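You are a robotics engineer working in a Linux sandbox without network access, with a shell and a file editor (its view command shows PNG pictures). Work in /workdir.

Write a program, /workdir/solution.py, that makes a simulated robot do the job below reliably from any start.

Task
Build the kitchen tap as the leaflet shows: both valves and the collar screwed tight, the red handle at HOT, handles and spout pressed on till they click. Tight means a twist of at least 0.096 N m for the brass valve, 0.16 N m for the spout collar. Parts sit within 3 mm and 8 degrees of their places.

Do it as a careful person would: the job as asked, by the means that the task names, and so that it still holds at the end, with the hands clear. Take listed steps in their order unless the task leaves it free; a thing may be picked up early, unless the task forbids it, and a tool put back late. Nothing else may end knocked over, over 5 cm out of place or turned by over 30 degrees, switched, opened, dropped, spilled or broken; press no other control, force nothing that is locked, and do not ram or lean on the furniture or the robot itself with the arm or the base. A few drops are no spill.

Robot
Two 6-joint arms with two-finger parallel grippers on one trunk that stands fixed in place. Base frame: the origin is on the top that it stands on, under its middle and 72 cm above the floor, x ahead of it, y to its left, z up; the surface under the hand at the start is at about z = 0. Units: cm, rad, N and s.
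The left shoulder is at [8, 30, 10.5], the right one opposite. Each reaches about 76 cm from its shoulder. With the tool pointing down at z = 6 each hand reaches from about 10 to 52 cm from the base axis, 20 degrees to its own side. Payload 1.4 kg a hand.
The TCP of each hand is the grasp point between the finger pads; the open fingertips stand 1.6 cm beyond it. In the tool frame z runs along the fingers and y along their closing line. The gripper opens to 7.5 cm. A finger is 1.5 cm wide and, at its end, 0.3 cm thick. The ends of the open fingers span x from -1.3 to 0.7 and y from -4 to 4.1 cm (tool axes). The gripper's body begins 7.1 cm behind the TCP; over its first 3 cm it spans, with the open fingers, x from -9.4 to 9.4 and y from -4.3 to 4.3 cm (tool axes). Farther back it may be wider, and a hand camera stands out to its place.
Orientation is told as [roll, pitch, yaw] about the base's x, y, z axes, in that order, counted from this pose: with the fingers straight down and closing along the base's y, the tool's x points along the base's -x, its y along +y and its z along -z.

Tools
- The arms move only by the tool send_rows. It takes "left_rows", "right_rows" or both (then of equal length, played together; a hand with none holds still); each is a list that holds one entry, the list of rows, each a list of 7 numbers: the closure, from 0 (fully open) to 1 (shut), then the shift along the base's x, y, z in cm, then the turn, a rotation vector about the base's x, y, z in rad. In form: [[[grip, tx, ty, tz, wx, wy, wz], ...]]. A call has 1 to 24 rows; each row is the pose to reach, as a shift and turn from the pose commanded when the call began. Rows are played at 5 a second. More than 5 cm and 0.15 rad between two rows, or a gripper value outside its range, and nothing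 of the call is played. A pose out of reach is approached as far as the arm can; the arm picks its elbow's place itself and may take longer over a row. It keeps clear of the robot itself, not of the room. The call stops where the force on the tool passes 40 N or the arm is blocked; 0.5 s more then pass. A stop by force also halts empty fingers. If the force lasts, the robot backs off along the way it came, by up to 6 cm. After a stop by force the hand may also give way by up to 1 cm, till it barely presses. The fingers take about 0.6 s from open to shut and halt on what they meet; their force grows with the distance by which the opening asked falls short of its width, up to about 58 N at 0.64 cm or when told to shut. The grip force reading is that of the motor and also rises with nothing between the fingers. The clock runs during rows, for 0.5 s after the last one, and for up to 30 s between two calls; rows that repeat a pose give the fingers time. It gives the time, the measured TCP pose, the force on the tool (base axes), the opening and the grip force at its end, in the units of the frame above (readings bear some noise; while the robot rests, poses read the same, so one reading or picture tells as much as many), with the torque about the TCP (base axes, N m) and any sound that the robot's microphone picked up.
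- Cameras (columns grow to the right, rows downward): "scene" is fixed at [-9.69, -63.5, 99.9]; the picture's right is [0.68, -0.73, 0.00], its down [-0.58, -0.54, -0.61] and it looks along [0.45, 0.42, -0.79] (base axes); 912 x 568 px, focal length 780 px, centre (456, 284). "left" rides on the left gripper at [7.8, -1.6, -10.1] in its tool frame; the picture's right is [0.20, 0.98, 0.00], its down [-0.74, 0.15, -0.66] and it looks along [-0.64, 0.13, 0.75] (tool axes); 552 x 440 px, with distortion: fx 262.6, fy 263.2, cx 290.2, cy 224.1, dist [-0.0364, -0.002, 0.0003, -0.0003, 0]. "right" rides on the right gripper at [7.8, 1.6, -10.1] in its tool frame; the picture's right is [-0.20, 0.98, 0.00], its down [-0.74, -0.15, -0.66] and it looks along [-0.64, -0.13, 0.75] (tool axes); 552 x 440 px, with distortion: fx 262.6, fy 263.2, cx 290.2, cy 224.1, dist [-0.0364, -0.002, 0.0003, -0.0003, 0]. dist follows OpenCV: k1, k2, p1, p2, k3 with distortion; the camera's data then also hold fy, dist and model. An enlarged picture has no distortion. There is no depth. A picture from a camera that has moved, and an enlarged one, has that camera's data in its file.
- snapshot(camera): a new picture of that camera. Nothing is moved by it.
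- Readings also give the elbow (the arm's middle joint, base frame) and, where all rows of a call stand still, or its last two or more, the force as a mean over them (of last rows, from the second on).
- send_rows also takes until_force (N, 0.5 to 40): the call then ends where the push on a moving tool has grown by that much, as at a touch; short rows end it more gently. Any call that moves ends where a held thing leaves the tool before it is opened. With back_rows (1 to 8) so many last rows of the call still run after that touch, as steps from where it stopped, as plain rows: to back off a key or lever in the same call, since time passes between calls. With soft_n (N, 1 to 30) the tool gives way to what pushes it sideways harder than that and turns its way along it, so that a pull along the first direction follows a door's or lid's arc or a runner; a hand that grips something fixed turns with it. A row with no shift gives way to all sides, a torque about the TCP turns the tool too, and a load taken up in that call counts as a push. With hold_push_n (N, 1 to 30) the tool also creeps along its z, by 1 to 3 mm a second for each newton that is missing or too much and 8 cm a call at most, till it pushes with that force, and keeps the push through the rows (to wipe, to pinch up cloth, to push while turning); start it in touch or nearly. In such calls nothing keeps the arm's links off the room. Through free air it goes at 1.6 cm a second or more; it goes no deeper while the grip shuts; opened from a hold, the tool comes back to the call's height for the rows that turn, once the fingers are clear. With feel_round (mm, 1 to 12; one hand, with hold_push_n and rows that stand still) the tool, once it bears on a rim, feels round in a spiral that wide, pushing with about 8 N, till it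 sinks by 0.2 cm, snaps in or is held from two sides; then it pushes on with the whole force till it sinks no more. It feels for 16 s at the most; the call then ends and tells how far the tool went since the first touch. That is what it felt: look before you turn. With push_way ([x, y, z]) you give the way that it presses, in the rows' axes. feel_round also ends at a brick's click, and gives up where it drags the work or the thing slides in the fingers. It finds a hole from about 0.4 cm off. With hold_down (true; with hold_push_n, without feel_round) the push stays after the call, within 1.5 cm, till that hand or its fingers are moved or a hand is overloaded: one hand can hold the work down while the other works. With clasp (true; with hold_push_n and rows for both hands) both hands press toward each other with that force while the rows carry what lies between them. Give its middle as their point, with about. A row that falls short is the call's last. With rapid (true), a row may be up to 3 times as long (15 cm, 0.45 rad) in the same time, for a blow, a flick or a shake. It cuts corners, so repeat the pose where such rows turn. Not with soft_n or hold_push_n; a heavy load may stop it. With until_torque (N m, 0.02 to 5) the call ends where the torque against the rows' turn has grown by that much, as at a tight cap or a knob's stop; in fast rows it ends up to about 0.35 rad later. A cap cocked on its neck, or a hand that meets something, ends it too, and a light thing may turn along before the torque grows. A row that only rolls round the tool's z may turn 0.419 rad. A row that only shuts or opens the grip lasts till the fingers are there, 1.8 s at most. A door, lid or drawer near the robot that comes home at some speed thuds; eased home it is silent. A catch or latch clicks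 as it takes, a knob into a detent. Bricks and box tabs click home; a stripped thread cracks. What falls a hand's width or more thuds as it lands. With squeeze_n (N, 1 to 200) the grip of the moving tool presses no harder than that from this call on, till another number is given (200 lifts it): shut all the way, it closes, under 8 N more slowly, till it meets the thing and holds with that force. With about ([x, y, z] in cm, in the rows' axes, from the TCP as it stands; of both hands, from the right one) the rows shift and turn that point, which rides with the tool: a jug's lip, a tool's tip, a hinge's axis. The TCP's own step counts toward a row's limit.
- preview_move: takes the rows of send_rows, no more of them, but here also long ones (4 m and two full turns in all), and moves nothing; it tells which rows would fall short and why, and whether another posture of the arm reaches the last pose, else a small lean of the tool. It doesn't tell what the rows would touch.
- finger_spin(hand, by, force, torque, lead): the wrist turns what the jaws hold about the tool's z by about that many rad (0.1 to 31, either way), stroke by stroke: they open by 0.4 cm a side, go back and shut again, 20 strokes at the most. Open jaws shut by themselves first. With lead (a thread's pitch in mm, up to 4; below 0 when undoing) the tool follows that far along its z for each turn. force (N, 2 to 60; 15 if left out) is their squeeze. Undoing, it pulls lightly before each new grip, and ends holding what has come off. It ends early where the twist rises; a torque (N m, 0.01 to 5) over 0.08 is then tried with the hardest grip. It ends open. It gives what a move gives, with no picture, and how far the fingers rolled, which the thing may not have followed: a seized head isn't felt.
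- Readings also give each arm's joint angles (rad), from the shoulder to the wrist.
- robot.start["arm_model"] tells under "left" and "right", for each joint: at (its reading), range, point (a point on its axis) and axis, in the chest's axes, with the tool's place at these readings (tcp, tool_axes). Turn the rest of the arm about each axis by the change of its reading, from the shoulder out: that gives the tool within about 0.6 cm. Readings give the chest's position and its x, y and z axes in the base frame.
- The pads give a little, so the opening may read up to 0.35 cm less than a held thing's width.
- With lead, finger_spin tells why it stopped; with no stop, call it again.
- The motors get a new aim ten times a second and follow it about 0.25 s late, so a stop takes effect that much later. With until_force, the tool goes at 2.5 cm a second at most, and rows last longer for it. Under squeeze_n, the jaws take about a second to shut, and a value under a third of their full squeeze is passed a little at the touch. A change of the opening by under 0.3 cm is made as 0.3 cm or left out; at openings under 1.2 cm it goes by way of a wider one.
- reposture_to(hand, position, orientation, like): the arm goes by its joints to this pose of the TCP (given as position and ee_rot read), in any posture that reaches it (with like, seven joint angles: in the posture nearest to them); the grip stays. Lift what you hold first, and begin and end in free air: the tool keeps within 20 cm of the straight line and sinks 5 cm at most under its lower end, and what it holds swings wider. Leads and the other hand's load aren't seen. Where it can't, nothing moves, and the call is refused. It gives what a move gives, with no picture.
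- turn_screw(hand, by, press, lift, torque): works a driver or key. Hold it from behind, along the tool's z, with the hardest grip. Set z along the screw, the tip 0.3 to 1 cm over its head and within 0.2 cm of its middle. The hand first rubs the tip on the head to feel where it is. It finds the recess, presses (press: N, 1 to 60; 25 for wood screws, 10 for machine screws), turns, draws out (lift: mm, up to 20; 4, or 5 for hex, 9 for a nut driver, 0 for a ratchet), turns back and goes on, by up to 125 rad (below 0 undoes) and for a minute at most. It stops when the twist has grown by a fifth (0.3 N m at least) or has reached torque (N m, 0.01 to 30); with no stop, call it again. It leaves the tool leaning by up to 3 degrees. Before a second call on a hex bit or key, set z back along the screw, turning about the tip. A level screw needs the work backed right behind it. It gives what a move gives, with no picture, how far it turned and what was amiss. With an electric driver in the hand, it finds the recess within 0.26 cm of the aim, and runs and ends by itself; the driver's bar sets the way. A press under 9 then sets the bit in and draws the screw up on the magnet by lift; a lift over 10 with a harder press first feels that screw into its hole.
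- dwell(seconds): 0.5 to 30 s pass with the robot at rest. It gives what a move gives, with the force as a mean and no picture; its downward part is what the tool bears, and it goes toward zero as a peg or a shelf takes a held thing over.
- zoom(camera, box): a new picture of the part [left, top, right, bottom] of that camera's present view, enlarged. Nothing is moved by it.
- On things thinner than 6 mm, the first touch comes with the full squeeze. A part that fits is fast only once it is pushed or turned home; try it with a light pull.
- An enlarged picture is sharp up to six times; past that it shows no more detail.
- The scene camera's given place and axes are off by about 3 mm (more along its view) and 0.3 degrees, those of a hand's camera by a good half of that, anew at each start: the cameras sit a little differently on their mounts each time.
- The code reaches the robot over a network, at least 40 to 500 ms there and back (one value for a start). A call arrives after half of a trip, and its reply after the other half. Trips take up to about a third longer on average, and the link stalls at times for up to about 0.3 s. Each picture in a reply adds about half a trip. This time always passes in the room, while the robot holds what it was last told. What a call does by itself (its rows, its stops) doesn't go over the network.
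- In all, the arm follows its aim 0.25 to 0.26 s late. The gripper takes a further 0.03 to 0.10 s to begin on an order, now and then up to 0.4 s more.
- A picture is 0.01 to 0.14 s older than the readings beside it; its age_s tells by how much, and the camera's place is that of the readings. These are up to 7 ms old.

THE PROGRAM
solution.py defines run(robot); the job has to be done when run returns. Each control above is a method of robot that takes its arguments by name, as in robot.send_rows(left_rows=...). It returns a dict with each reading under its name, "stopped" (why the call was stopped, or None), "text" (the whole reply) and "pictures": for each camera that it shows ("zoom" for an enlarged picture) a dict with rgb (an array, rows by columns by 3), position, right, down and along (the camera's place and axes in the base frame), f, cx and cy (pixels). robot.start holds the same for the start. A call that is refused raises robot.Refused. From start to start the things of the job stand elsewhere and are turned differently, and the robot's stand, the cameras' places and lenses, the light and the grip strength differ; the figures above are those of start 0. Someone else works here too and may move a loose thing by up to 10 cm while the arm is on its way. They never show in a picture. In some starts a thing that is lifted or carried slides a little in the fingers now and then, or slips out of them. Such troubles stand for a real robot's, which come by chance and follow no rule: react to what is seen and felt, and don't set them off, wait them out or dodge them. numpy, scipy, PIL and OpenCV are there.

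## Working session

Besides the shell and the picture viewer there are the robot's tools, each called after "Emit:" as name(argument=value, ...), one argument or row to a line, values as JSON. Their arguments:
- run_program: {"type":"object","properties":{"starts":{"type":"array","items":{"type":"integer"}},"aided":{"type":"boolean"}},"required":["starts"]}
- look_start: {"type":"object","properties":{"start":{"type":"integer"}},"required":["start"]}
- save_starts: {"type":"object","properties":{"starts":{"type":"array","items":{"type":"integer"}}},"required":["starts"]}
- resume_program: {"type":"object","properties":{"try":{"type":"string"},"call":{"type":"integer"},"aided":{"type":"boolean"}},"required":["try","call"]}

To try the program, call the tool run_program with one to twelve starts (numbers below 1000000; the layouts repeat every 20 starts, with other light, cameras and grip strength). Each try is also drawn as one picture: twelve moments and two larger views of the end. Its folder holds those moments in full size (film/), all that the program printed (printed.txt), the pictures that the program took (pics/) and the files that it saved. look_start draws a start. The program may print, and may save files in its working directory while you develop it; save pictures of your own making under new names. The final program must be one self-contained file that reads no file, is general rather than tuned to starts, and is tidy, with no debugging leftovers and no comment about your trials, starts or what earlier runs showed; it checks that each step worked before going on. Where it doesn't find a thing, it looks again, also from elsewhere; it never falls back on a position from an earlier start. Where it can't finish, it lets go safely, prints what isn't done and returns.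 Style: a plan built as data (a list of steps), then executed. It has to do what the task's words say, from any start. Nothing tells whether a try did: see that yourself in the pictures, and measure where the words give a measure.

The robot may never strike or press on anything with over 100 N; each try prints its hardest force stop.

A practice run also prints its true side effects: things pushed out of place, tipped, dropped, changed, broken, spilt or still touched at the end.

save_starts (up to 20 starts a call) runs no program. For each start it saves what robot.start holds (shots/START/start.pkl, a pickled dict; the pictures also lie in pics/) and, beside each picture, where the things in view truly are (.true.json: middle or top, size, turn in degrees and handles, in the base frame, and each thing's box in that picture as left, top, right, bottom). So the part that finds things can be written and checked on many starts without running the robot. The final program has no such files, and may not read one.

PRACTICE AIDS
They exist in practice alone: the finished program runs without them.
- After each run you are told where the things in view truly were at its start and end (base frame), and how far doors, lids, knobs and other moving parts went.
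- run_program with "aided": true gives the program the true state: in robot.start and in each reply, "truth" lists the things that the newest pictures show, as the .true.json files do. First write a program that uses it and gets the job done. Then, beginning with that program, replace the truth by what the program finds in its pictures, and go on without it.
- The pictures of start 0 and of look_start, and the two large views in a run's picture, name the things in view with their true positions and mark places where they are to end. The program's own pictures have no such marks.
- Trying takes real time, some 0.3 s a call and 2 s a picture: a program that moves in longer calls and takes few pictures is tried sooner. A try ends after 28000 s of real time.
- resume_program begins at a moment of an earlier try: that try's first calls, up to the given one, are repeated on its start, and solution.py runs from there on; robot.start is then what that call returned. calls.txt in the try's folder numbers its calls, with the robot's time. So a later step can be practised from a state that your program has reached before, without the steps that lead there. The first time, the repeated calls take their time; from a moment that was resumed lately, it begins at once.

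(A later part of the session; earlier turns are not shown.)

Emit:
run_program(
  starts=[1,4,6,9,10,12],
  aided=true,
)

```text
start 1: the program ran to its end; ended at 100 s after 47 calls; force stops 0; side effects: none; picture: runs/022_start1/film.png
truly, at the start (base frame, cm): valve shroud middle [24.0, -26.8, 2.1], turned -90.0 degrees; valve shroud middle [27.5, -33.2, 2.1], turned -90.0 degrees; flow limiter middle [25.0, -13.0, 1.8], turned -90.0 degrees; spout bush middle [25.0, -5.5, 2.6], turned -90.0 degrees; brass valve middle [35.5, 13.0, 3.9], turned -90.0 degrees; red tap handle middle [42.5, 19.7, 2.7], turned -90.0 degrees; brass valve middle [42.8, 13.0, 3.9], turned -90.0 degrees; blue tap handle middle [38.3, 25.7, 2.7], turned -90.0 degrees; spout collar middle [25.0, 2.0, 2.3], turned -90.0 degrees; swan neck spout middle [33.2, -27.0, 3.4], turned -125.0 degrees; tap leaflet middle [59.2, -45.4, 13.3], turned -86.0 degrees; tap body middle [36.5, -4.0, 6.0], turned -90.0 degrees; tap kit board middle [32.5, -4.0, 1.4], turned -90.0 degrees; vice jaw middle [41.4, 64.0, 9.3], slid to -0.2 (shut -0.2, open 5.5); worktop end piece middle [72.0, 45.0, 19.4], turned 0.0 degrees; vice handle middle [29.3, 64.0, 5.7], turned to 0.0 degrees (shut 0.0, open 4900.0)
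truly, at the end (base frame, cm): valve shroud middle [24.0, -26.8, 2.1], turned -90.0 degrees; valve shroud middle [27.5, -33.2, 2.1], turned -90.0 degrees; flow limiter middle [25.0, -13.0, 1.8], turned -90.0 degrees; spout bush middle [25.0, -5.5, 2.6], turned -90.0 degrees; brass valve middle [35.5, 13.0, 3.9], turned -90.0 degrees; red tap handle middle [42.5, 19.7, 2.7], turned -90.0 degrees; brass valve middle [42.8, 13.0, 3.9], turned -90.0 degrees; blue tap handle middle [38.3, 25.7, 2.7], turned -90.0 degrees; spout collar middle [25.0, 2.0, 2.3], turned -90.0 degrees; swan neck spout middle [33.2, -27.0, 3.4], turned -125.0 degrees; tap body middle [36.5, -4.0, 6.0], turned -90.0 degrees; tap kit board middle [32.5, -4.0, 1.4], turned -90.0 degrees; orange t-shirt middle [7.7, -59.7, 4.4], its own corners (two of the hem, then the upper outer ends) [[-1.7, -60.5, 0.3], [8.7, -57.9, 0.2], [-0.4, -72.6, 1.2], [0.8, -53.8, 0.1]], the middle of its top edge [18.7, -62.9, 0.5], 12% lying open; vice handle middle [29.3, 64.0, 5.7], turned to 0.0 degrees (shut 0.0, open 4900.0); tap leaflet middle [59.2, -45.4, 13.3], turned -86.0 degrees; vice jaw middle [41.4, 64.0, 9.3], slid to -0.2 (shut -0.2, open 5.5)
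truly, parts that move: vice jaw slides from -2 (shut) to 55 (open) mm: -2 at the start, -2 to -2 on the way, -2 at the end; vice handle turns from 0 (shut) to 4900 (open) degrees: 0 at the start, 0 to 0 on the way, 0 at the end
.   -2.99]
   fit#48 [31] bush 0.21 c0.21 n194 d=[ 0.18 -0.01  0.2 ] rot=[-0.31 -0.02  0.13]
   fit#49 [31] collar 0.14 c0.09 n301 d=[-0.07  0.46  0.14] rot=[-1.9   1.76 -1.2 ]
  identify [ 33.66 -19.21   3.34] ['bush'] -> None
   fit#50 [32] shroud 0.13 c0.01 n205 d=[-0.19 -0.62 -1.21] rot=[ 0.96 -1.46 -3.56]
   fit#51 [32] bush 0.17 c0.00 n123 d=[ 0.12 -0.86 -1.6 ] rot=[ 0.41  0.01 -2.22]
   fit#52 [32] collar 0.14 c0.03 n191 d=[ 0.05 -0.62 -1.13] rot=[ 4.06 -0.43 -1.39]
  identify [18.27 21.3   3.22] ['bush'] -> None
   fit#53 [35] tap 0.69 c0.54 n179 d=[ 0.77  0.79 -0.16] rot=[ 3.29 -0.3   0.56]
   fit#54 [41] tap 0.60 c0.53 n120 d=[-0.75  0.14  0.19] rot=[2.9  3.6  1.52]
   fit#55 [45] shroud 0.48 c0.25 n403 d=[ 0.08  0.   -0.19] rot=[ 0.31 -0.76 -0.09]
   fit#56 [45] bush 0.19 c0.11 n236 d=[ 0.01 -0.06  0.2 ] rot=[ 3.64  3.19 -1.14]
   fit#57 [45] collar 0.19 c0.11 n362 d=[ 0.02 -0.02  0.05] rot=[3.8  2.26 1.81]
  identify [ 24.99 -27.52   2.94] ['shroud', 'shroud', 'shroud'] -> shroud
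   fit#58 [46] shroud 0.59 c0.23 n407 d=[ 0.08 -0.05 -0.14] rot=[-0.37 -0.12 20.45]
   fit#59 [46] bush 0.17 c0.07 n234 d=[ 0.   -0.14  0.03] rot=[ 1.68 -0.45 -3.91]
   fit#60 [46] collar 0.20 c0.11 n363 d=[ 0.02 -0.08 -0.07] rot=[ 6.1  -3.44  2.72]
  identify [ 28.78 -33.76   3.03] ['shroud', 'shroud', 'shroud'] -> shroud
   fit#61 [47] shroud 0.21 c0.10 n255 d=[ 0.48 -0.    0.34] rot=[-3.73  1.29  1.45]
   fit#62 [47] bush 0.26 c0.08 n156 d=[0.56 0.8  0.94] rot=[-2.13  1.4   2.81]
   fit#63 [47] collar 0.21 c0.10 n230 d=[0.72 0.16 0.39] rot=[-0.59  0.7   1.59]
  identify [ 51.03 -34.03   3.23] ['bush'] -> None
   known spout est [ 34.09 -15.31   3.4 ] lean 90.0 yaw -49.3 true ([33.2, -27.0, 3.4], -125.0, 90)
   known limiter est [ 25.16 -12.95   1.83] lean 0.0 true ([25.0, -13.0, 1.8], -90.0, 0)
   known bush est [25.2  -5.75  2.63] lean 0.0 true ([25.0, -5.5, 2.6], -90.0, 0)
   known collar est [25.15  1.73  2.65] lean 0.0 true ([25.0, 2.0, 2.3], -90.0, 0)
   known valve est [35.44 12.92  3.85] lean 0.0 true ([35.5, 13.0, 3.9], -90.0, 0)
   known valve est [42.54 13.04  3.77] lean 0.0 true ([42.8, 13.0, 3.9], -90.0, 0)
   known red handle est [42.2  19.66  2.6 ] lean 0.0 true ([42.5, 19.7, 2.7], -90.0, 0)
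   known blue handle est [38.12 25.59  2.73] lean 0.0 true ([38.3, 25.7, 2.7], -90.0, 0)
   known shroud est [ 23.39 -26.72   2.58] lean 0.0 true ([24.0, -26.8, 2.1], -90.0, 0)
   known shroud est [ 26.82 -33.44   2.67] lean 0.0 true ([27.5, -33.2, 2.1], -90.0, 0)

start 4: the program ran to its end; ended at 109 s after 48 calls; force stops 0; side effects: none; picture: runs/022_start4/film.png
truly, at the start (base frame, cm): valve shroud middle [24.0, -26.8, 2.1], turned -90.0 degrees; valve shroud middle [27.5, -33.2, 2.1], turned -90.0 degrees; spout bush middle [25.0, -5.5, 2.6], turned -90.0 degrees; brass valve middle [35.5, 13.0, 3.9], turned -90.0 degrees; red tap handle middle [42.5, 19.7, 2.7], turned -90.0 degrees; brass valve middle [42.8, 13.0, 3.9], turned -90.0 degrees; blue tap handle middle [38.3, 25.7, 2.7], turned -90.0 degrees; spout collar middle [25.0, 2.0, 2.3], turned -90.0 degrees; swan neck spout middle [33.2, -27.0, 3.4], turned -125.0 degrees; tap leaflet middle [60.9, -45.1, 13.3], turned -88.0 degrees; tap body middle [36.5, -4.0, 6.0], turned -90.0 degrees; tap kit board middle [32.5, -4.0, 1.4], turned -90.0 degrees; vice jaw middle [41.4, 64.0, 9.3], slid to -0.2 (shut -0.2, open 5.5); worktop end piece middle [72.0, 45.0, 19.4], turned 0.0 degrees; vice handle middle [29.3, 64.0, 5.7], turned to 0.0 degrees (shut 0.0, open 4900.0); orange t-shirt middle [7.7, -59.7, 4.4], its own corners (two of the hem, then the upper outer ends) [[-1.7, -60.5, 0.3], [8.7, -57.9, 0.2], [-0.4, -72.6, 1.2], [0.8, -53.8, 0.1]], the middle of its top edge [18.7, -62.9, 0.5], 12% lying open
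truly, at the end (base frame, cm): valve shroud middle [24.0, -26.8, 2.1], turned -90.0 degrees; valve shroud middle [27.5, -33.2, 2.1], turned -90.0 degrees; flow limiter middle [25.0, -13.0, 1.8], turned -90.0 degrees; spout bush middle [25.0, -5.5, 2.6], turned -90.0 degrees; brass valve middle [35.5, 13.0, 3.9], turned -90.0 degrees; red tap handle middle [42.5, 19.7, 2.7], turned -90.0 degrees; brass valve middle [42.8, 13.0, 3.9], turned -90.0 degrees; blue tap handle middle [38.3, 25.7, 2.7], turned -90.0 degrees; spout collar middle [25.0, 2.0, 2.3], turned -90.0 degrees; swan neck spout middle [33.2, -27.0, 3.4], turned -125.0 degrees; tap body middle [36.5, -4.0, 6.0], turned -90.0 degrees; tap kit board middle [32.5, -4.0, 1.4], turned -90.0 degrees; orange t-shirt middle [7.7, -59.7, 4.4], its own corners (two of the hem, then the upper outer ends) [[-1.7, -60.5, 0.3], [8.7, -57.9, 0.2], [-0.4, -72.6, 1.2], [0.8, -53.8, 0.1]], the middle of its top edge [18.7, -62.9, 0.5], 12% lying open; vice handle middle [29.3, 64.0, 5.7], turned to 0.0 degrees (shut 0.0, open 4900.0); tap leaflet middle [60.9, -45.1, 13.3], turned -88.0 degrees; vice jaw middle [41.4, 64.0, 9.3], slid to -0.2 (shut -0.2, open 5.5)
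truly, parts that move: vice jaw slides from -2 (shut) to 55 (open) mm: -2 at the start, -2 to -2 on the way, -2 at the end; vice handle turns from 0 (shut) to 4900 (open) degrees: 0 at the start, 0 to 0 on the way, 0 at the end
 0.04  0.07] rot=[-1.2   0.35 -0.98]
  identify [37.05 11.11  3.52] ['spout'] -> valve
   fit#36 [29] blue handle 0.84 c0.42 n226 d=[ 0.07  0.01 -0.1 ] rot=[-0.33  0.41  1.39]
  identify [37.57 25.62  3.42] ['blue handle'] -> blue handle
   fit#37 [30] tap 0.62 c0.53 n258 d=[ 0.07 -0.13 -0.22] rot=[ 0.26 -0.35  0.4 ]
   fit#38 [34] shroud 0.29 c0.09 n199 d=[0.49 0.04 0.87] rot=[-1.37  1.53 -2.02]
   fit#39 [34] bush 0.24 c0.03 n127 d=[-0.48  1.67  0.91] rot=[ 0.6   0.31 -1.03]
   fit#40 [34] collar 0.29 c0.09 n185 d=[ 0.62 -0.23  0.87] rot=[-2.18  1.97 -2.97]
  identify [54.66  1.86  3.23] ['bush'] -> None
   fit#41 [37] tap 0.74 c0.61 n166 d=[0.5  0.44 0.05] rot=[0.55 0.   0.66]
   fit#42 [41] shroud 0.19 c0.01 n188 d=[ 0.2  -1.01  1.01] rot=[ 1.79 -1.32  5.98]
   fit#43 [41] limiter 0.28 c0.11 n57 d=[ 0.49 -1.03  1.1 ] rot=[1.06 0.71 0.2 ]
   fit#44 [41] bush 0.18 c0.00 n134 d=[ 0.15 -0.76  0.97] rot=[ 0.43  1.89 -0.53]
   fit#45 [41] collar 0.20 c0.05 n201 d=[ 0.13 -0.72  1.11] rot=[ 2.01  1.31 -3.83]
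   fit#46 [41] foot 0.21 c0.10 n277 d=[-0.32  0.26  0.45] rot=[-2.37  0.08 -1.8 ]
  identify [31.37  9.94  3.73] ['spout'] -> None
   fit#47 [44] tap 0.65 c0.56 n160 d=[-0.1  -0.31 -0.16] rot=[-1.66 -1.42 -0.66]
   fit#48 [48] shroud 0.64 c0.27 n400 d=[ 0.11 -0.07 -0.22] rot=[ 0.37 -0.45 -0.8 ]
   fit#49 [48] bush 0.18 c0.11 n235 d=[0.07 0.01 0.02] rot=[-2.23  0.08 -0.14]
   fit#50 [48] collar 0.23 c0.15 n362 d=[ 0.17 -0.05 -0.34] rot=[-0.07 -5.48 -9.45]
  identify [ 27.55 -33.11   2.42] ['shroud', 'shroud'] -> shroud
   known spout est [ 32.64 -28.16   3.4 ] lean 90.0 yaw 139.0 true ([33.2, -27.0, 3.4], -125.0, 90)
   known bush est [24.62 -4.64  1.77] lean 0.0 true ([25.0, -5.5, 2.6], -90.0, 0)
   known limiter est [ 24.91 -12.76   1.88] lean 0.0 true ([25.0, -13.0, 1.8], -90.0, 0)
   known shroud est [ 24.35 -28.35   2.88] lean 0.0 true ([24.0, -26.8, 2.1], -90.0, 0)
   known collar est [24.93  2.12  2.37] lean 0.0 true ([25.0, 2.0, 2.3], -90.0, 0)
   known valve est [35.48 13.    3.89] lean 0.0 true ([35.5, 13.0, 3.9], -90.0, 0)
   known valve est [42.67 13.02  3.77] lean 0.0 true ([42.8, 13.0, 3.9], -90.0, 0)
   known red handle est [42.36 19.69  2.67] lean 0.0 true ([42.5, 19.7, 2.7], -90.0, 0)
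   known valve est [34.7  13.28  3.02] lean 0.0 true ([35.5, 13.0, 3.9], -90.0, 0)
   known blue handle est [38.3  25.66  2.74] lean 0.0 true ([38.3, 25.7, 2.7], -90.0, 0)
   known shroud est [ 27.63 -33.03   2.06] lean 0.0 true ([27.5, -33.2, 2.1], -90.0, 0)

start 6: the program ran to its end; ended at 103 s after 47 calls; force stops 0; side effects: none; picture: runs/022_start6/film.png
truly, at the start (base frame, cm): valve shroud middle [24.0, -26.8, 2.1], turned -90.0 degrees; valve shroud middle [27.5, -33.2, 2.1], turned -90.0 degrees; spout bush middle [25.0, -5.5, 2.6], turned -90.0 degrees; brass valve middle [35.5, 13.0, 3.9], turned -90.0 degrees; red tap handle middle [42.5, 19.7, 2.7], turned -90.0 degrees; brass valve middle [42.8, 13.0, 3.9], turned -90.0 degrees; blue tap handle middle [38.3, 25.7, 2.7], turned -90.0 degrees; spout collar middle [25.0, 2.0, 2.3], turned -90.0 degrees; swan neck spout middle [33.2, -27.0, 3.4], turned -125.0 degrees; tap leaflet middle [58.2, -44.9, 13.3], turned -91.0 degrees; tap body middle [36.5, -4.0, 6.0], turned -90.0 degrees; tap kit board middle [32.5, -4.0, 1.4], turned -90.0 degrees; vice jaw middle [41.4, 64.0, 9.3], slid to -0.2 (shut -0.2, open 5.5); worktop end piece middle [72.0, 45.0, 19.4], turned 0.0 degrees; vice handle middle [29.3, 64.0, 5.7], turned to 0.0 degrees (shut 0.0, open 4900.0); orange t-shirt middle [7.7, -59.7, 4.4], its own corners (two of the hem, then the upper outer ends) [[-1.7, -60.5, 0.3], [8.7, -57.9, 0.2], [-0.4, -72.6, 1.2], [0.8, -53.8, 0.1]], the middle of its top edge [18.7, -62.9, 0.5], 12% lying open
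truly, at the end (base frame, cm): valve shroud middle [24.0, -26.8, 2.1], turned -90.0 degrees; valve shroud middle [27.5, -33.2, 2.1], turned -90.0 degrees; flow limiter middle [25.0, -13.0, 1.8], turned -90.0 degrees; spout bush middle [25.0, -5.5, 2.6], turned -90.0 degrees; brass valve middle [35.5, 13.0, 3.9], turned -90.0 degrees; red tap handle middle [42.5, 19.7, 2.7], turned -90.0 degrees; brass valve middle [42.8, 13.0, 3.9], turned -90.0 degrees; blue tap handle middle [38.3, 25.7, 2.7], turned -90.0 degrees; spout collar middle [25.0, 2.0, 2.3], turned -90.0 degrees; swan neck spout middle [33.2, -27.0, 3.4], turned -125.0 degrees; tap body middle [36.5, -4.0, 6.0], turned -90.0 degrees; tap kit board middle [32.5, -4.0, 1.4], turned -90.0 degrees; orange t-shirt middle [7.7, -59.7, 4.4], its own corners (two of the hem, then the upper outer ends) [[-1.7, -60.5, 0.3], [8.7, -57.9, 0.2], [-0.4, -72.6, 1.2], [0.8, -53.8, 0.1]], the middle of its top edge [18.7, -62.9, 0.5], 12% lying open; vice handle middle [29.3, 64.0, 5.7], turned to 0.0 degrees (shut 0.0, open 4900.0); tap leaflet middle [58.2, -44.9, 13.3], turned -91.0 degrees; vice jaw middle [41.4, 64.0, 9.3], slid to -0.2 (shut -0.2, open 5.5)
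truly, parts that move: vice jaw slides from -2 (shut) to 55 (open) mm: -2 at the start, -2 to -2 on the way, -2 at the end; vice handle turns from 0 (shut) to 4900 (open) degrees: 0 at the start, 0 to 0 on the way, 0 at the end

   fit#49 [27] red handle 0.89 c0.35 n213 d=[-0.01  0.   -0.  ] rot=[-0.04  0.24 -2.2 ]
  identify [42.37 19.95  3.38] ['red handle', 'red handle'] -> red handle
   fit#50 [28] valve 0.75 c0.22 n260 d=[-1.16  1.48 -0.09] rot=[-0.2   0.11  1.15]
   fit#51 [28] limiter 0.33 c0.14 n126 d=[0.34 0.17 0.23] rot=[1.62 0.11 2.49]
   fit#52 [28] foot 0.28 c0.11 n240 d=[-0.37 -0.77 -0.09] rot=[-0.95  0.33 -0.51]
  identify [37.81 11.24  3.44] ['limiter', 'spout', 'limiter', 'spout'] -> valve
   fit#53 [29] blue handle 0.84 c0.42 n212 d=[ 0.06  0.03 -0.06] rot=[-0.35  0.23  1.21]
  identify [38.03 25.82  3.42] ['blue handle'] -> blue handle
   fit#54 [30] tap 0.61 c0.54 n264 d=[-0.08 -0.21 -0.25] rot=[ 0.18 -0.74  0.77]
   fit#55 [34] shroud 0.30 c0.10 n198 d=[ 0.19  0.02 -0.02] rot=[-2.67 -1.7   6.84]
   fit#56 [34] bush 0.31 c0.03 n121 d=[ 0.79 -0.55  0.88] rot=[-1.59 -0.58  9.22]
   fit#57 [34] collar 0.30 c0.09 n180 d=[ 0.39 -0.33  0.16] rot=[-1.63 -0.01 -9.37]
  identify [57.31  3.44  2.63] ['collar', 'bush', 'collar'] -> None
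   fit#58 [37] tap 0.78 c0.62 n163 d=[-0.   -0.3  -0.01] rot=[ 0.36 -0.01  0.47]
   fit#59 [43] tap 0.67 c0.51 n132 d=[-0.27  0.14  0.18] rot=[-0.25  1.77 -0.34]
   fit#60 [47] shroud 0.63 c0.27 n406 d=[ 0.12 -0.07 -0.21] rot=[-0.17 -0.24 -6.11]
   fit#61 [47] bush 0.17 c0.07 n237 d=[ 0.   -0.08  0.05] rot=[ 2.62 -1.19  1.03]
   fit#62 [47] collar 0.23 c0.16 n368 d=[ 0.29 -0.17 -0.47] rot=[ 1.49 -1.37 -4.79]
  identify [ 28.11 -32.99   2.64] ['shroud', 'shroud', 'collar', 'shroud', 'collar'] -> shroud
   known spout est [ 32.86 -28.18   3.4 ] lean 90.0 yaw 87.6 true ([33.2, -27.0, 3.4], -125.0, 90)
   known collar est [24.76  2.32  1.98] lean 0.0 true ([25.0, 2.0, 2.3], -90.0, 0)
   known limiter est [ 25.04 -12.87   1.88] lean 0.0 true ([25.0, -13.0, 1.8], -90.0, 0)
   known bush est [25.05 -5.53  2.51] lean 0.0 true ([25.0, -5.5, 2.6], -90.0, 0)
   known valve est [35.42 12.98  3.89] lean 0.0 true ([35.5, 13.0, 3.9], -90.0, 0)
   known valve est [42.72 13.02  3.87] lean 0.0 true ([42.8, 13.0, 3.9], -90.0, 0)
   known shroud est [ 24.34 -27.33   2.29] lean 0.0 true ([24.0, -26.8, 2.1], -90.0, 0)
   known red handle est [42.27 19.71  2.7 ] lean 0.0 true ([42.5, 19.7, 2.7], -90.0, 0)
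   known valve est [34.55 13.27  2.94] lean 0.0 true ([35.5, 13.0, 3.9], -90.0, 0)
   known blue handle est [38.12 25.66  2.74] lean 0.0 true ([38.3, 25.7, 2.7], -90.0, 0)
   known shroud est [ 27.58 -33.16   2.28] lean 0.0 true ([27.5, -33.2, 2.1], -90.0, 0)

start 9: the program ran to its end; ended at 121 s after 51 calls; force stops 0; side effects: none; picture: runs/022_start9/film.png
truly, at the start (base frame, cm): valve shroud middle [24.0, -26.8, 2.1], turned -90.0 degrees; valve shroud middle [27.5, -33.2, 2.1], turned -90.0 degrees; flow limiter middle [25.0, -13.0, 1.8], turned -90.0 degrees; spout bush middle [25.0, -5.5, 2.6], turned -90.0 degrees; brass valve middle [35.5, 13.0, 3.9], turned -90.0 degrees; red tap handle middle [42.5, 19.7, 2.7], turned -90.0 degrees; brass valve middle [42.8, 13.0, 3.9], turned -90.0 degrees; blue tap handle middle [38.3, 25.7, 2.7], turned -90.0 degrees; spout collar middle [25.0, 2.0, 2.3], turned -90.0 degrees; swan neck spout middle [33.2, -27.0, 3.4], turned -125.0 degrees; tap leaflet middle [57.8, -45.2, 13.3], turned -88.0 degrees; tap body middle [36.5, -4.0, 6.0], turned -90.0 degrees; tap kit board middle [32.5, -4.0, 1.4], turned -90.0 degrees; vice jaw middle [41.4, 64.0, 9.3], slid to -0.2 (shut -0.2, open 5.5); worktop end piece middle [72.0, 45.0, 19.4], turned 0.0 degrees; vice handle middle [29.3, 64.0, 5.7], turned to 0.0 degrees (shut 0.0, open 4900.0)
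truly, at the end (base frame, cm): valve shroud middle [24.0, -26.8, 2.1], turned -90.0 degrees; valve shroud middle [27.5, -33.2, 2.1], turned -90.0 degrees; flow limiter middle [25.0, -13.0, 1.8], turned -90.0 degrees; spout bush middle [25.0, -5.5, 2.6], turned -90.0 degrees; brass valve middle [35.5, 13.0, 3.9], turned -90.0 degrees; red tap handle middle [42.5, 19.7, 2.7], turned -90.0 degrees; brass valve middle [42.8, 13.0, 3.9], turned -90.0 degrees; blue tap handle middle [38.3, 25.7, 2.7], turned -90.0 degrees; spout collar middle [25.0, 2.0, 2.3], turned -90.0 degrees; swan neck spout middle [33.2, -27.0, 3.4], turned -125.0 degrees; tap body middle [36.5, -4.0, 6.0], turned -90.0 degrees; tap kit board middle [32.5, -4.0, 1.4], turned -90.0 degrees; orange t-shirt middle [7.7, -59.7, 4.4], its own corners (two of the hem, then the upper outer ends) [[-1.7, -60.5, 0.3], [8.7, -57.9, 0.2], [-0.4, -72.6, 1.2], [0.8, -53.8, 0.1]], the middle of its top edge [18.7, -62.9, 0.5], 12% lying open; tap leaflet middle [57.8, -45.2, 13.3], turned -88.0 degrees; vice handle middle [29.3, 64.0, 5.7], turned to 0.0 degrees (shut 0.0, open 4900.0); vice jaw middle [41.4, 64.0, 9.3], slid to -0.2 (shut -0.2, open 5.5)
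truly, parts that move: vice jaw slides from -2 (shut) to 55 (open) mm: -2 at the start, -2 to -2 on the way, -2 at the end; vice handle turns from 0 (shut) to 4900 (open) degrees: 0 at the start, 0 to 0 on the way, 0 at the end
[0.43 0.83 1.27]
   fit#55 [35] collar 0.27 c0.08 n176 d=[0.43 0.1  0.23] rot=[2.25 2.08 1.68]
  identify [ 52.45 -34.95   2.44] ['shroud', 'collar'] -> None
   fit#56 [36] shroud 0.14 c0.12 n259 d=[ 0.62 -0.55  1.43] rot=[-1.62  1.   -1.74]
   fit#57 [36] bush 0.16 c0.10 n151 d=[ 0.06  0.32 -0.01] rot=[0.45 1.26 0.03]
   fit#58 [36] collar 0.18 c0.07 n234 d=[-0.21 -0.17  0.03] rot=[1.4  1.44 0.61]
  identify [ 40.2  -31.54   2.59] ['collar'] -> None
   fit#59 [37] shroud 0.15 c0.02 n201 d=[-0.4  -0.57 -1.03] rot=[ 0.64  2.23 -0.48]
   fit#60 [37] bush 0.19 c0.07 n123 d=[-0.04 -0.1  -0.06] rot=[-3.2  -0.69  3.33]
   fit#61 [37] collar 0.14 c0.02 n185 d=[-0.17 -0.66 -1.01] rot=[ 0.21 -0.08 -5.62]
  identify [20.04 22.99  3.18] ['bush'] -> None
   fit#62 [40] tap 0.72 c0.63 n154 d=[ 0.12 -0.49  0.03] rot=[-0.3  -0.07  0.7 ]
   fit#63 [46] tap 0.74 c0.55 n143 d=[-0.12 -0.38 -0.01] rot=[-1.33  1.26 -0.13]
   fit#64 [50] shroud 0.63 c0.23 n400 d=[ 0.24 -0.13 -0.43] rot=[ 0.44 -1.03  0.6 ]
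   fit#65 [50] bush 0.17 c0.10 n239 d=[-0.27  0.15 -0.24] rot=[ 1.01  1.87 -1.29]
   fit#66 [50] collar 0.21 c0.14 n365 d=[ 0.2  -0.07 -0.37] rot=[-2.59 -4.8   2.88]
  identify [ 27.93 -32.54   2.43] ['shroud', 'shroud'] -> shroud
   fit#67 [51] shroud 0.20 c0.16 n169 d=[-0.67 -0.47 -0.29] rot=[0.62 1.44 4.7 ]
   fit#68 [51] bush 0.23 c0.20 n50 d=[-0.38 -1.05  0.01] rot=[-1.1   0.27  3.6 ]
   fit#69 [51] collar 0.16 c0.10 n169 d=[ 0.08 -0.06  0.02] rot=[ 3.28 -0.38 -0.74]
  identify [ 38.42 -34.02   3.21] ['bush'] -> None
   known spout est [ 34.08 -15.21   3.4 ] lean 90.0 yaw -92.4 true ([33.2, -27.0, 3.4], -125.0, 90)
   known shroud est [ 24.44 -27.27   2.24] lean 0.0 true ([24.0, -26.8, 2.1], -90.0, 0)
   known limiter est [ 25.17 -12.96   1.83] lean 0.0 true ([25.0, -13.0, 1.8], -90.0, 0)
   known bush est [25.23 -5.75  2.64] lean 0.0 true ([25.0, -5.5, 2.6], -90.0, 0)
   known collar est [25.    2.02  2.23] lean 0.0 true ([25.0, 2.0, 2.3], -90.0, 0)
   known spout est [ 33.88 -14.84   3.4 ] lean 90.0 yaw -91.3 true ([33.2, -27.0, 3.4], -125.0, 90)
   known valve est [35.48 12.89  3.84] lean 0.0 true ([35.5, 13.0, 3.9], -90.0, 0)
   known valve est [42.64 12.98  3.72] lean 0.0 true ([42.8, 13.0, 3.9], -90.0, 0)
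   known red handle est [42.27 19.63  2.66] lean 0.0 true ([42.5, 19.7, 2.7], -90.0, 0)
   known blue handle est [38.13 25.55  2.68] lean 0.0 true ([38.3, 25.7, 2.7], -90.0, 0)
   known shroud est [ 27.75 -33.21   2.07] lean 0.0 true ([27.5, -33.2, 2.1], -90.0, 0)

start 10: the program ran to its end; ended at 130 s after 48 calls; force stops 0; side effects: none; picture: runs/022_start10/film.png
truly, at the start (base frame, cm): valve shroud middle [24.0, -26.8, 2.1], turned -90.0 degrees; valve shroud middle [27.5, -33.2, 2.1], turned -90.0 degrees; flow limiter middle [25.0, -13.0, 1.8], turned -90.0 degrees; spout bush middle [25.0, -5.5, 2.6], turned -90.0 degrees; brass valve middle [35.5, 13.0, 3.9], turned -90.0 degrees; red tap handle middle [42.5, 19.7, 2.7], turned -90.0 degrees; brass valve middle [42.8, 13.0, 3.9], turned -90.0 degrees; blue tap handle middle [38.3, 25.7, 2.7], turned -90.0 degrees; spout collar middle [25.0, 2.0, 2.3], turned -90.0 degrees; swan neck spout middle [33.2, -27.0, 3.4], turned -125.0 degrees; tap leaflet middle [58.9, -44.2, 13.3], turned -90.0 degrees; tap body middle [36.5, -4.0, 6.0], turned -90.0 degrees; tap kit board middle [32.5, -4.0, 1.4], turned -90.0 degrees; vice jaw middle [41.4, 64.0, 9.3], slid to -0.2 (shut -0.2, open 5.5); worktop end piece middle [72.0, 45.0, 19.4], turned 0.0 degrees; vice handle middle [29.3, 64.0, 5.7], turned to 0.0 degrees (shut 0.0, open 4900.0)
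truly, at the end (base frame, cm): valve shroud middle [24.0, -26.8, 2.1], turned -90.0 degrees; valve shroud middle [27.5, -33.2, 2.1], turned -90.0 degrees; flow limiter middle [25.0, -13.0, 1.8], turned -90.0 degrees; spout bush middle [25.0, -5.5, 2.6], turned -90.0 degrees; brass valve middle [35.5, 13.0, 3.9], turned -90.0 degrees; red tap handle middle [42.5, 19.7, 2.7], turned -90.0 degrees; brass valve middle [42.8, 13.0, 3.9], turned -90.0 degrees; blue tap handle middle [38.3, 25.7, 2.7], turned -90.0 degrees; spout collar middle [25.0, 2.0, 2.3], turned -90.0 degrees; swan neck spout middle [33.2, -27.0, 3.4], turned -125.0 degrees; tap body middle [36.5, -4.0, 6.0], turned -90.0 degrees; tap kit board middle [32.5, -4.0, 1.4], turned -90.0 degrees; orange t-shirt middle [7.7, -59.7, 4.4], its own corners (two of the hem, then the upper outer ends) [[-1.7, -60.5, 0.3], [8.7, -57.9, 0.2], [-0.4, -72.6, 1.2], [0.8, -53.8, 0.1]], the middle of its top edge [18.7, -62.9, 0.5], 12% lying open; vice handle middle [29.3, 64.0, 5.7], turned to 0.0 degrees (shut 0.0, open 4900.0); tap leaflet middle [58.9, -44.2, 13.3], turned -90.0 degrees; vice jaw middle [41.4, 64.0, 9.3], slid to -0.2 (shut -0.2, open 5.5)
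truly, parts that move: vice jaw slides from -2 (shut) to 55 (open) mm: -2 at the start, -2 to -2 on the way, -2 at the end; vice handle turns from 0 (shut) to 4900 (open) degrees: 0 at the start, 0 to 0 on the way, 0 at the end
9  0.08 -0.11] rot=[-2.32  0.22  0.15]
   fit#40 [28] foot 0.20 c0.08 n225 d=[-0.37 -0.69 -0.23] rot=[ 0.79 -0.38 -7.13]
  identify [37.69 11.25  3.32] ['limiter', 'spout'] -> valve
   fit#41 [29] blue handle 0.81 c0.43 n215 d=[ 0.04  0.03 -0.08] rot=[ 0.03  0.5  -0.32]
  identify [37.81 25.86  3.37] ['blue handle'] -> blue handle
   fit#42 [30] tap 0.68 c0.54 n265 d=[ 0.14 -0.15 -0.2 ] rot=[ 0.24 -0.24  0.65]
   fit#43 [34] shroud 0.32 c0.08 n197 d=[0.29 0.69 1.2 ] rot=[-1.83 -0.92 -3.54]
   fit#44 [34] bush 0.35 c0.04 n122 d=[ 0.93 -0.33  0.96] rot=[-1.47 -2.48 -7.53]
   fit#45 [34] collar 0.33 c0.09 n171 d=[ 1.01 -1.13  0.98] rot=[-3.58  0.16  3.18]
  identify [57.84  3.03  2.65] ['shroud', 'bush', 'collar'] -> None
   fit#46 [37] tap 0.76 c0.60 n161 d=[ 0.12 -0.29 -0.05] rot=[ 0.34 -0.63  0.89]
   fit#47 [43] tap 0.71 c0.56 n153 d=[-0.19 -0.04 -0.03] rot=[-1.54 -0.14 -0.6 ]
   fit#48 [47] shroud 0.67 c0.26 n403 d=[ 0.06 -0.   -0.03] rot=[ 0.9  -0.45  4.56]
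   fit#49 [47] bush 0.21 c0.13 n236 d=[-0.1  -0.02  0.14] rot=[ 3.58 -2.7   0.85]
   fit#50 [47] collar 0.29 c0.20 n369 d=[0.   0.01 0.11] rot=[ 1.26 -1.56 -0.13]
  identify [ 24.3  -26.62   2.48] ['shroud', 'collar', 'shroud', 'collar', 'shroud', 'collar'] -> shroud
   fit#51 [48] shroud 0.15 c0.05 n314 d=[-0.    0.05 -0.15] rot=[-0.85  0.81  4.45]
   fit#52 [48] bush 0.20 c0.09 n185 d=[-0.1  -0.06 -0.06] rot=[ 0.65 -0.45  7.79]
   fit#53 [48] collar 0.16 c0.08 n286 d=[-0.63  0.66 -0.45] rot=[ 1.04  0.87 -0.9 ]
  identify [ 42.88 -24.67   3.33] ['bush'] -> None
   known spout est [ 33.9  -14.86   3.4 ] lean 90.0 yaw -77.8 true ([33.2, -27.0, 3.4], -125.0, 90)
   known limiter est [ 25.16 -12.87   1.85] lean 0.0 true ([25.0, -13.0, 1.8], -90.0, 0)
   known bush est [25.21 -5.73  2.58] lean 0.0 true ([25.0, -5.5, 2.6], -90.0, 0)
   known shroud est [ 28.38 -34.65   2.81] lean 0.0 true ([27.5, -33.2, 2.1], -90.0, 0)
   known collar est [25.    1.98  2.3 ] lean 0.0 true ([25.0, 2.0, 2.3], -90.0, 0)
   known valve est [35.4  12.97  3.85] lean 0.0 true ([35.5, 13.0, 3.9], -90.0, 0)
   known valve est [42.71 13.04  3.82] lean 0.0 true ([42.8, 13.0, 3.9], -90.0, 0)
   known red handle est [42.22 19.73  2.67] lean 0.0 true ([42.5, 19.7, 2.7], -90.0, 0)
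   known valve est [34.46 13.28  2.82] lean 0.0 true ([35.5, 13.0, 3.9], -90.0, 0)
   known blue handle est [38.04 25.65  2.7 ] lean 0.0 true ([38.3, 25.7, 2.7], -90.0, 0)
   known shroud est [ 24.06 -26.73   2.12] lean 0.0 true ([24.0, -26.8, 2.1], -90.0, 0)

start 12: the program ran to its end; ended at 117 s after 47 calls; force stops 0; side effects: none; picture: runs/022_start12/film.png
truly, at the start (base frame, cm): valve shroud middle [24.0, -26.8, 2.1], turned -90.0 degrees; valve shroud middle [27.5, -33.2, 2.1], turned -90.0 degrees; spout bush middle [25.0, -5.5, 2.6], turned -90.0 degrees; brass valve middle [35.5, 13.0, 3.9], turned -90.0 degrees; red tap handle middle [42.5, 19.7, 2.7], turned -90.0 degrees; brass valve middle [42.8, 13.0, 3.9], turned -90.0 degrees; blue tap handle middle [38.3, 25.7, 2.7], turned -90.0 degrees; spout collar middle [25.0, 2.0, 2.3], turned -90.0 degrees; swan neck spout middle [33.2, -27.0, 3.4], turned -125.0 degrees; tap leaflet middle [59.6, -43.7, 13.3], turned -90.0 degrees; tap body middle [36.5, -4.0, 6.0], turned -90.0 degrees; tap kit board middle [32.5, -4.0, 1.4], turned -90.0 degrees; vice jaw middle [41.4, 64.0, 9.3], slid to -0.2 (shut -0.2, open 5.5); worktop end piece middle [72.0, 45.0, 19.4], turned 0.0 degrees; vice handle middle [29.3, 64.0, 5.7], turned to 0.0 degrees (shut 0.0, open 4900.0); orange t-shirt middle [7.7, -59.7, 4.4], its own corners (two of the hem, then the upper outer ends) [[-1.7, -60.5, 0.3], [8.7, -57.9, 0.2], [-0.4, -72.6, 1.2], [0.8, -53.8, 0.1]], the middle of its top edge [18.7, -62.9, 0.5], 12% lying open
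truly, at the end (base frame, cm): valve shroud middle [24.0, -26.8, 2.1], turned -90.0 degrees; valve shroud middle [27.5, -33.2, 2.1], turned -90.0 degrees; flow limiter middle [25.0, -13.0, 1.8], turned -90.0 degrees; spout bush middle [25.0, -5.5, 2.6], turned -90.0 degrees; brass valve middle [35.5, 13.0, 3.9], turned -90.0 degrees; red tap handle middle [42.5, 19.7, 2.7], turned -90.0 degrees; brass valve middle [42.8, 13.0, 3.9], turned -90.0 degrees; blue tap handle middle [38.3, 25.7, 2.7], turned -90.0 degrees; spout collar middle [25.0, 2.0, 2.3], turned -90.0 degrees; swan neck spout middle [33.2, -27.0, 3.4], turned -125.0 degrees; tap body middle [36.5, -4.0, 6.0], turned -90.0 degrees; tap kit board middle [32.5, -4.0, 1.4], turned -90.0 degrees; orange t-shirt middle [7.7, -59.7, 4.4], its own corners (two of the hem, then the upper outer ends) [[-1.7, -60.5, 0.3], [8.7, -57.9, 0.2], [-0.4, -72.6, 1.2], [0.8, -53.8, 0.1]], the middle of its top edge [18.7, -62.9, 0.5], 12% lying open; vice handle middle [29.3, 64.0, 5.7], turned to 0.0 degrees (shut 0.0, open 4900.0); tap leaflet middle [59.6, -43.7, 13.3], turned -90.0 degrees; vice jaw middle [41.4, 64.0, 9.3], slid to -0.2 (shut -0.2, open 5.5)
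truly, parts that move: vice jaw slides from -2 (shut) to 55 (open) mm: -2 at the start, -2 to -2 on the way, -2 at the end; vice handle turns from 0 (shut) to 4900 (open) degrees: 0 at the start, 0 to 0 on the way, 0 at the end
9  1.24 6.4 ]
   fit#47 [27] bush 0.27 c0.17 n166 d=[-0.2  -0.   -0.15] rot=[ 1.46 -1.8   4.93]
  identify [40.67 25.77  2.39] ['shroud', 'blue handle', 'collar'] -> blue handle
   fit#48 [28] tap 0.66 c0.54 n263 d=[ 0.1  -0.09 -0.16] rot=[ 0.13 -0.21  0.37]
   fit#49 [32] shroud 0.25 c0.11 n162 d=[ 0.01 -0.51 -0.09] rot=[ 0.84 -1.57 -5.1 ]
   fit#50 [32] bush 0.26 c0.11 n119 d=[-0.12  0.05 -0.18] rot=[-0.23  2.66 -0.89]
   fit#51 [32] collar 0.29 c0.09 n173 d=[0.32 0.15 0.24] rot=[1.29 1.93 0.17]
  identify [ 52.84 -35.66   2.58] ['collar'] -> None
   fit#52 [33] shroud 0.26 c0.06 n192 d=[ 0.47 -0.7   0.06] rot=[-3.81 -1.12  4.28]
   fit#53 [33] bush 0.24 c0.02 n121 d=[ 0.11 -0.75 -0.12] rot=[-0.52 -1.53  3.24]
   fit#54 [33] collar 0.26 c0.06 n177 d=[ 0.53 -0.95  0.11] rot=[-3.68 -1.65  6.83]
  identify [57.06  4.19  3.17] ['bush'] -> None
   fit#55 [36] tap 0.66 c0.56 n168 d=[-0.67  0.64 -0.11] rot=[ 3.74 -0.5   1.53]
   fit#56 [42] tap 0.70 c0.54 n151 d=[0.19 0.34 0.2 ] rot=[-0.73 -1.52 -1.16]
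   fit#57 [46] shroud 0.63 c0.23 n406 d=[ 0.19 -0.1  -0.34] rot=[-0.12 -0.24  3.3 ]
   fit#58 [46] bush 0.16 c0.06 n242 d=[0.04 0.02 0.08] rot=[0.58 0.99 1.14]
   fit#59 [46] collar 0.26 c0.15 n373 d=[ 0.32 -0.13 -0.51] rot=[-0.73 -3.24  2.5 ]
  identify [ 26.66 -33.43   2.35] ['shroud', 'shroud', 'collar'] -> shroud
   fit#60 [47] shroud 0.15 c0.05 n321 d=[ 0.11 -0.05 -0.16] rot=[-0.45 -0.79 -4.12]
   fit#61 [47] bush 0.21 c0.06 n188 d=[ 0.13  0.25 -0.08] rot=[2.25 0.83 2.04]
   fit#62 [47] collar 0.17 c0.08 n295 d=[-0.45  1.04 -0.47] rot=[1.86 0.01 1.62]
  identify [ 41.6  -26.23   3.18] ['bush'] -> None
   known spout est [ 33.73 -14.54   3.4 ] lean 90.0 yaw -97.9 true ([33.2, -27.0, 3.4], -125.0, 90)
   known shroud est [ 24.57 -26.76   2.06] lean 0.0 true ([24.0, -26.8, 2.1], -90.0, 0)
   known limiter est [ 24.99 -12.97   1.88] lean 0.0 true ([25.0, -13.0, 1.8], -90.0, 0)
   known bush est [24.71 -5.58  2.74] lean 0.0 true ([25.0, -5.5, 2.6], -90.0, 0)
   known collar est [24.3   2.1   2.61] lean 0.0 true ([25.0, 2.0, 2.3], -90.0, 0)
   known valve est [34.47 13.52  4.16] lean 0.0 true ([35.5, 13.0, 3.9], -90.0, 0)
   known valve est [41.89 13.84  4.11] lean 0.0 true ([42.8, 13.0, 3.9], -90.0, 0)
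   known red handle est [41.83 20.6   3.05] lean 0.0 true ([42.5, 19.7, 2.7], -90.0, 0)
   known blue handle est [35.79 26.28  1.71] lean 0.0 true ([38.3, 25.7, 2.7], -90.0, 0)
   known shroud est [ 27.77 -32.97   1.99] lean 0.0 true ([27.5, -33.2, 2.1], -90.0, 0)
```

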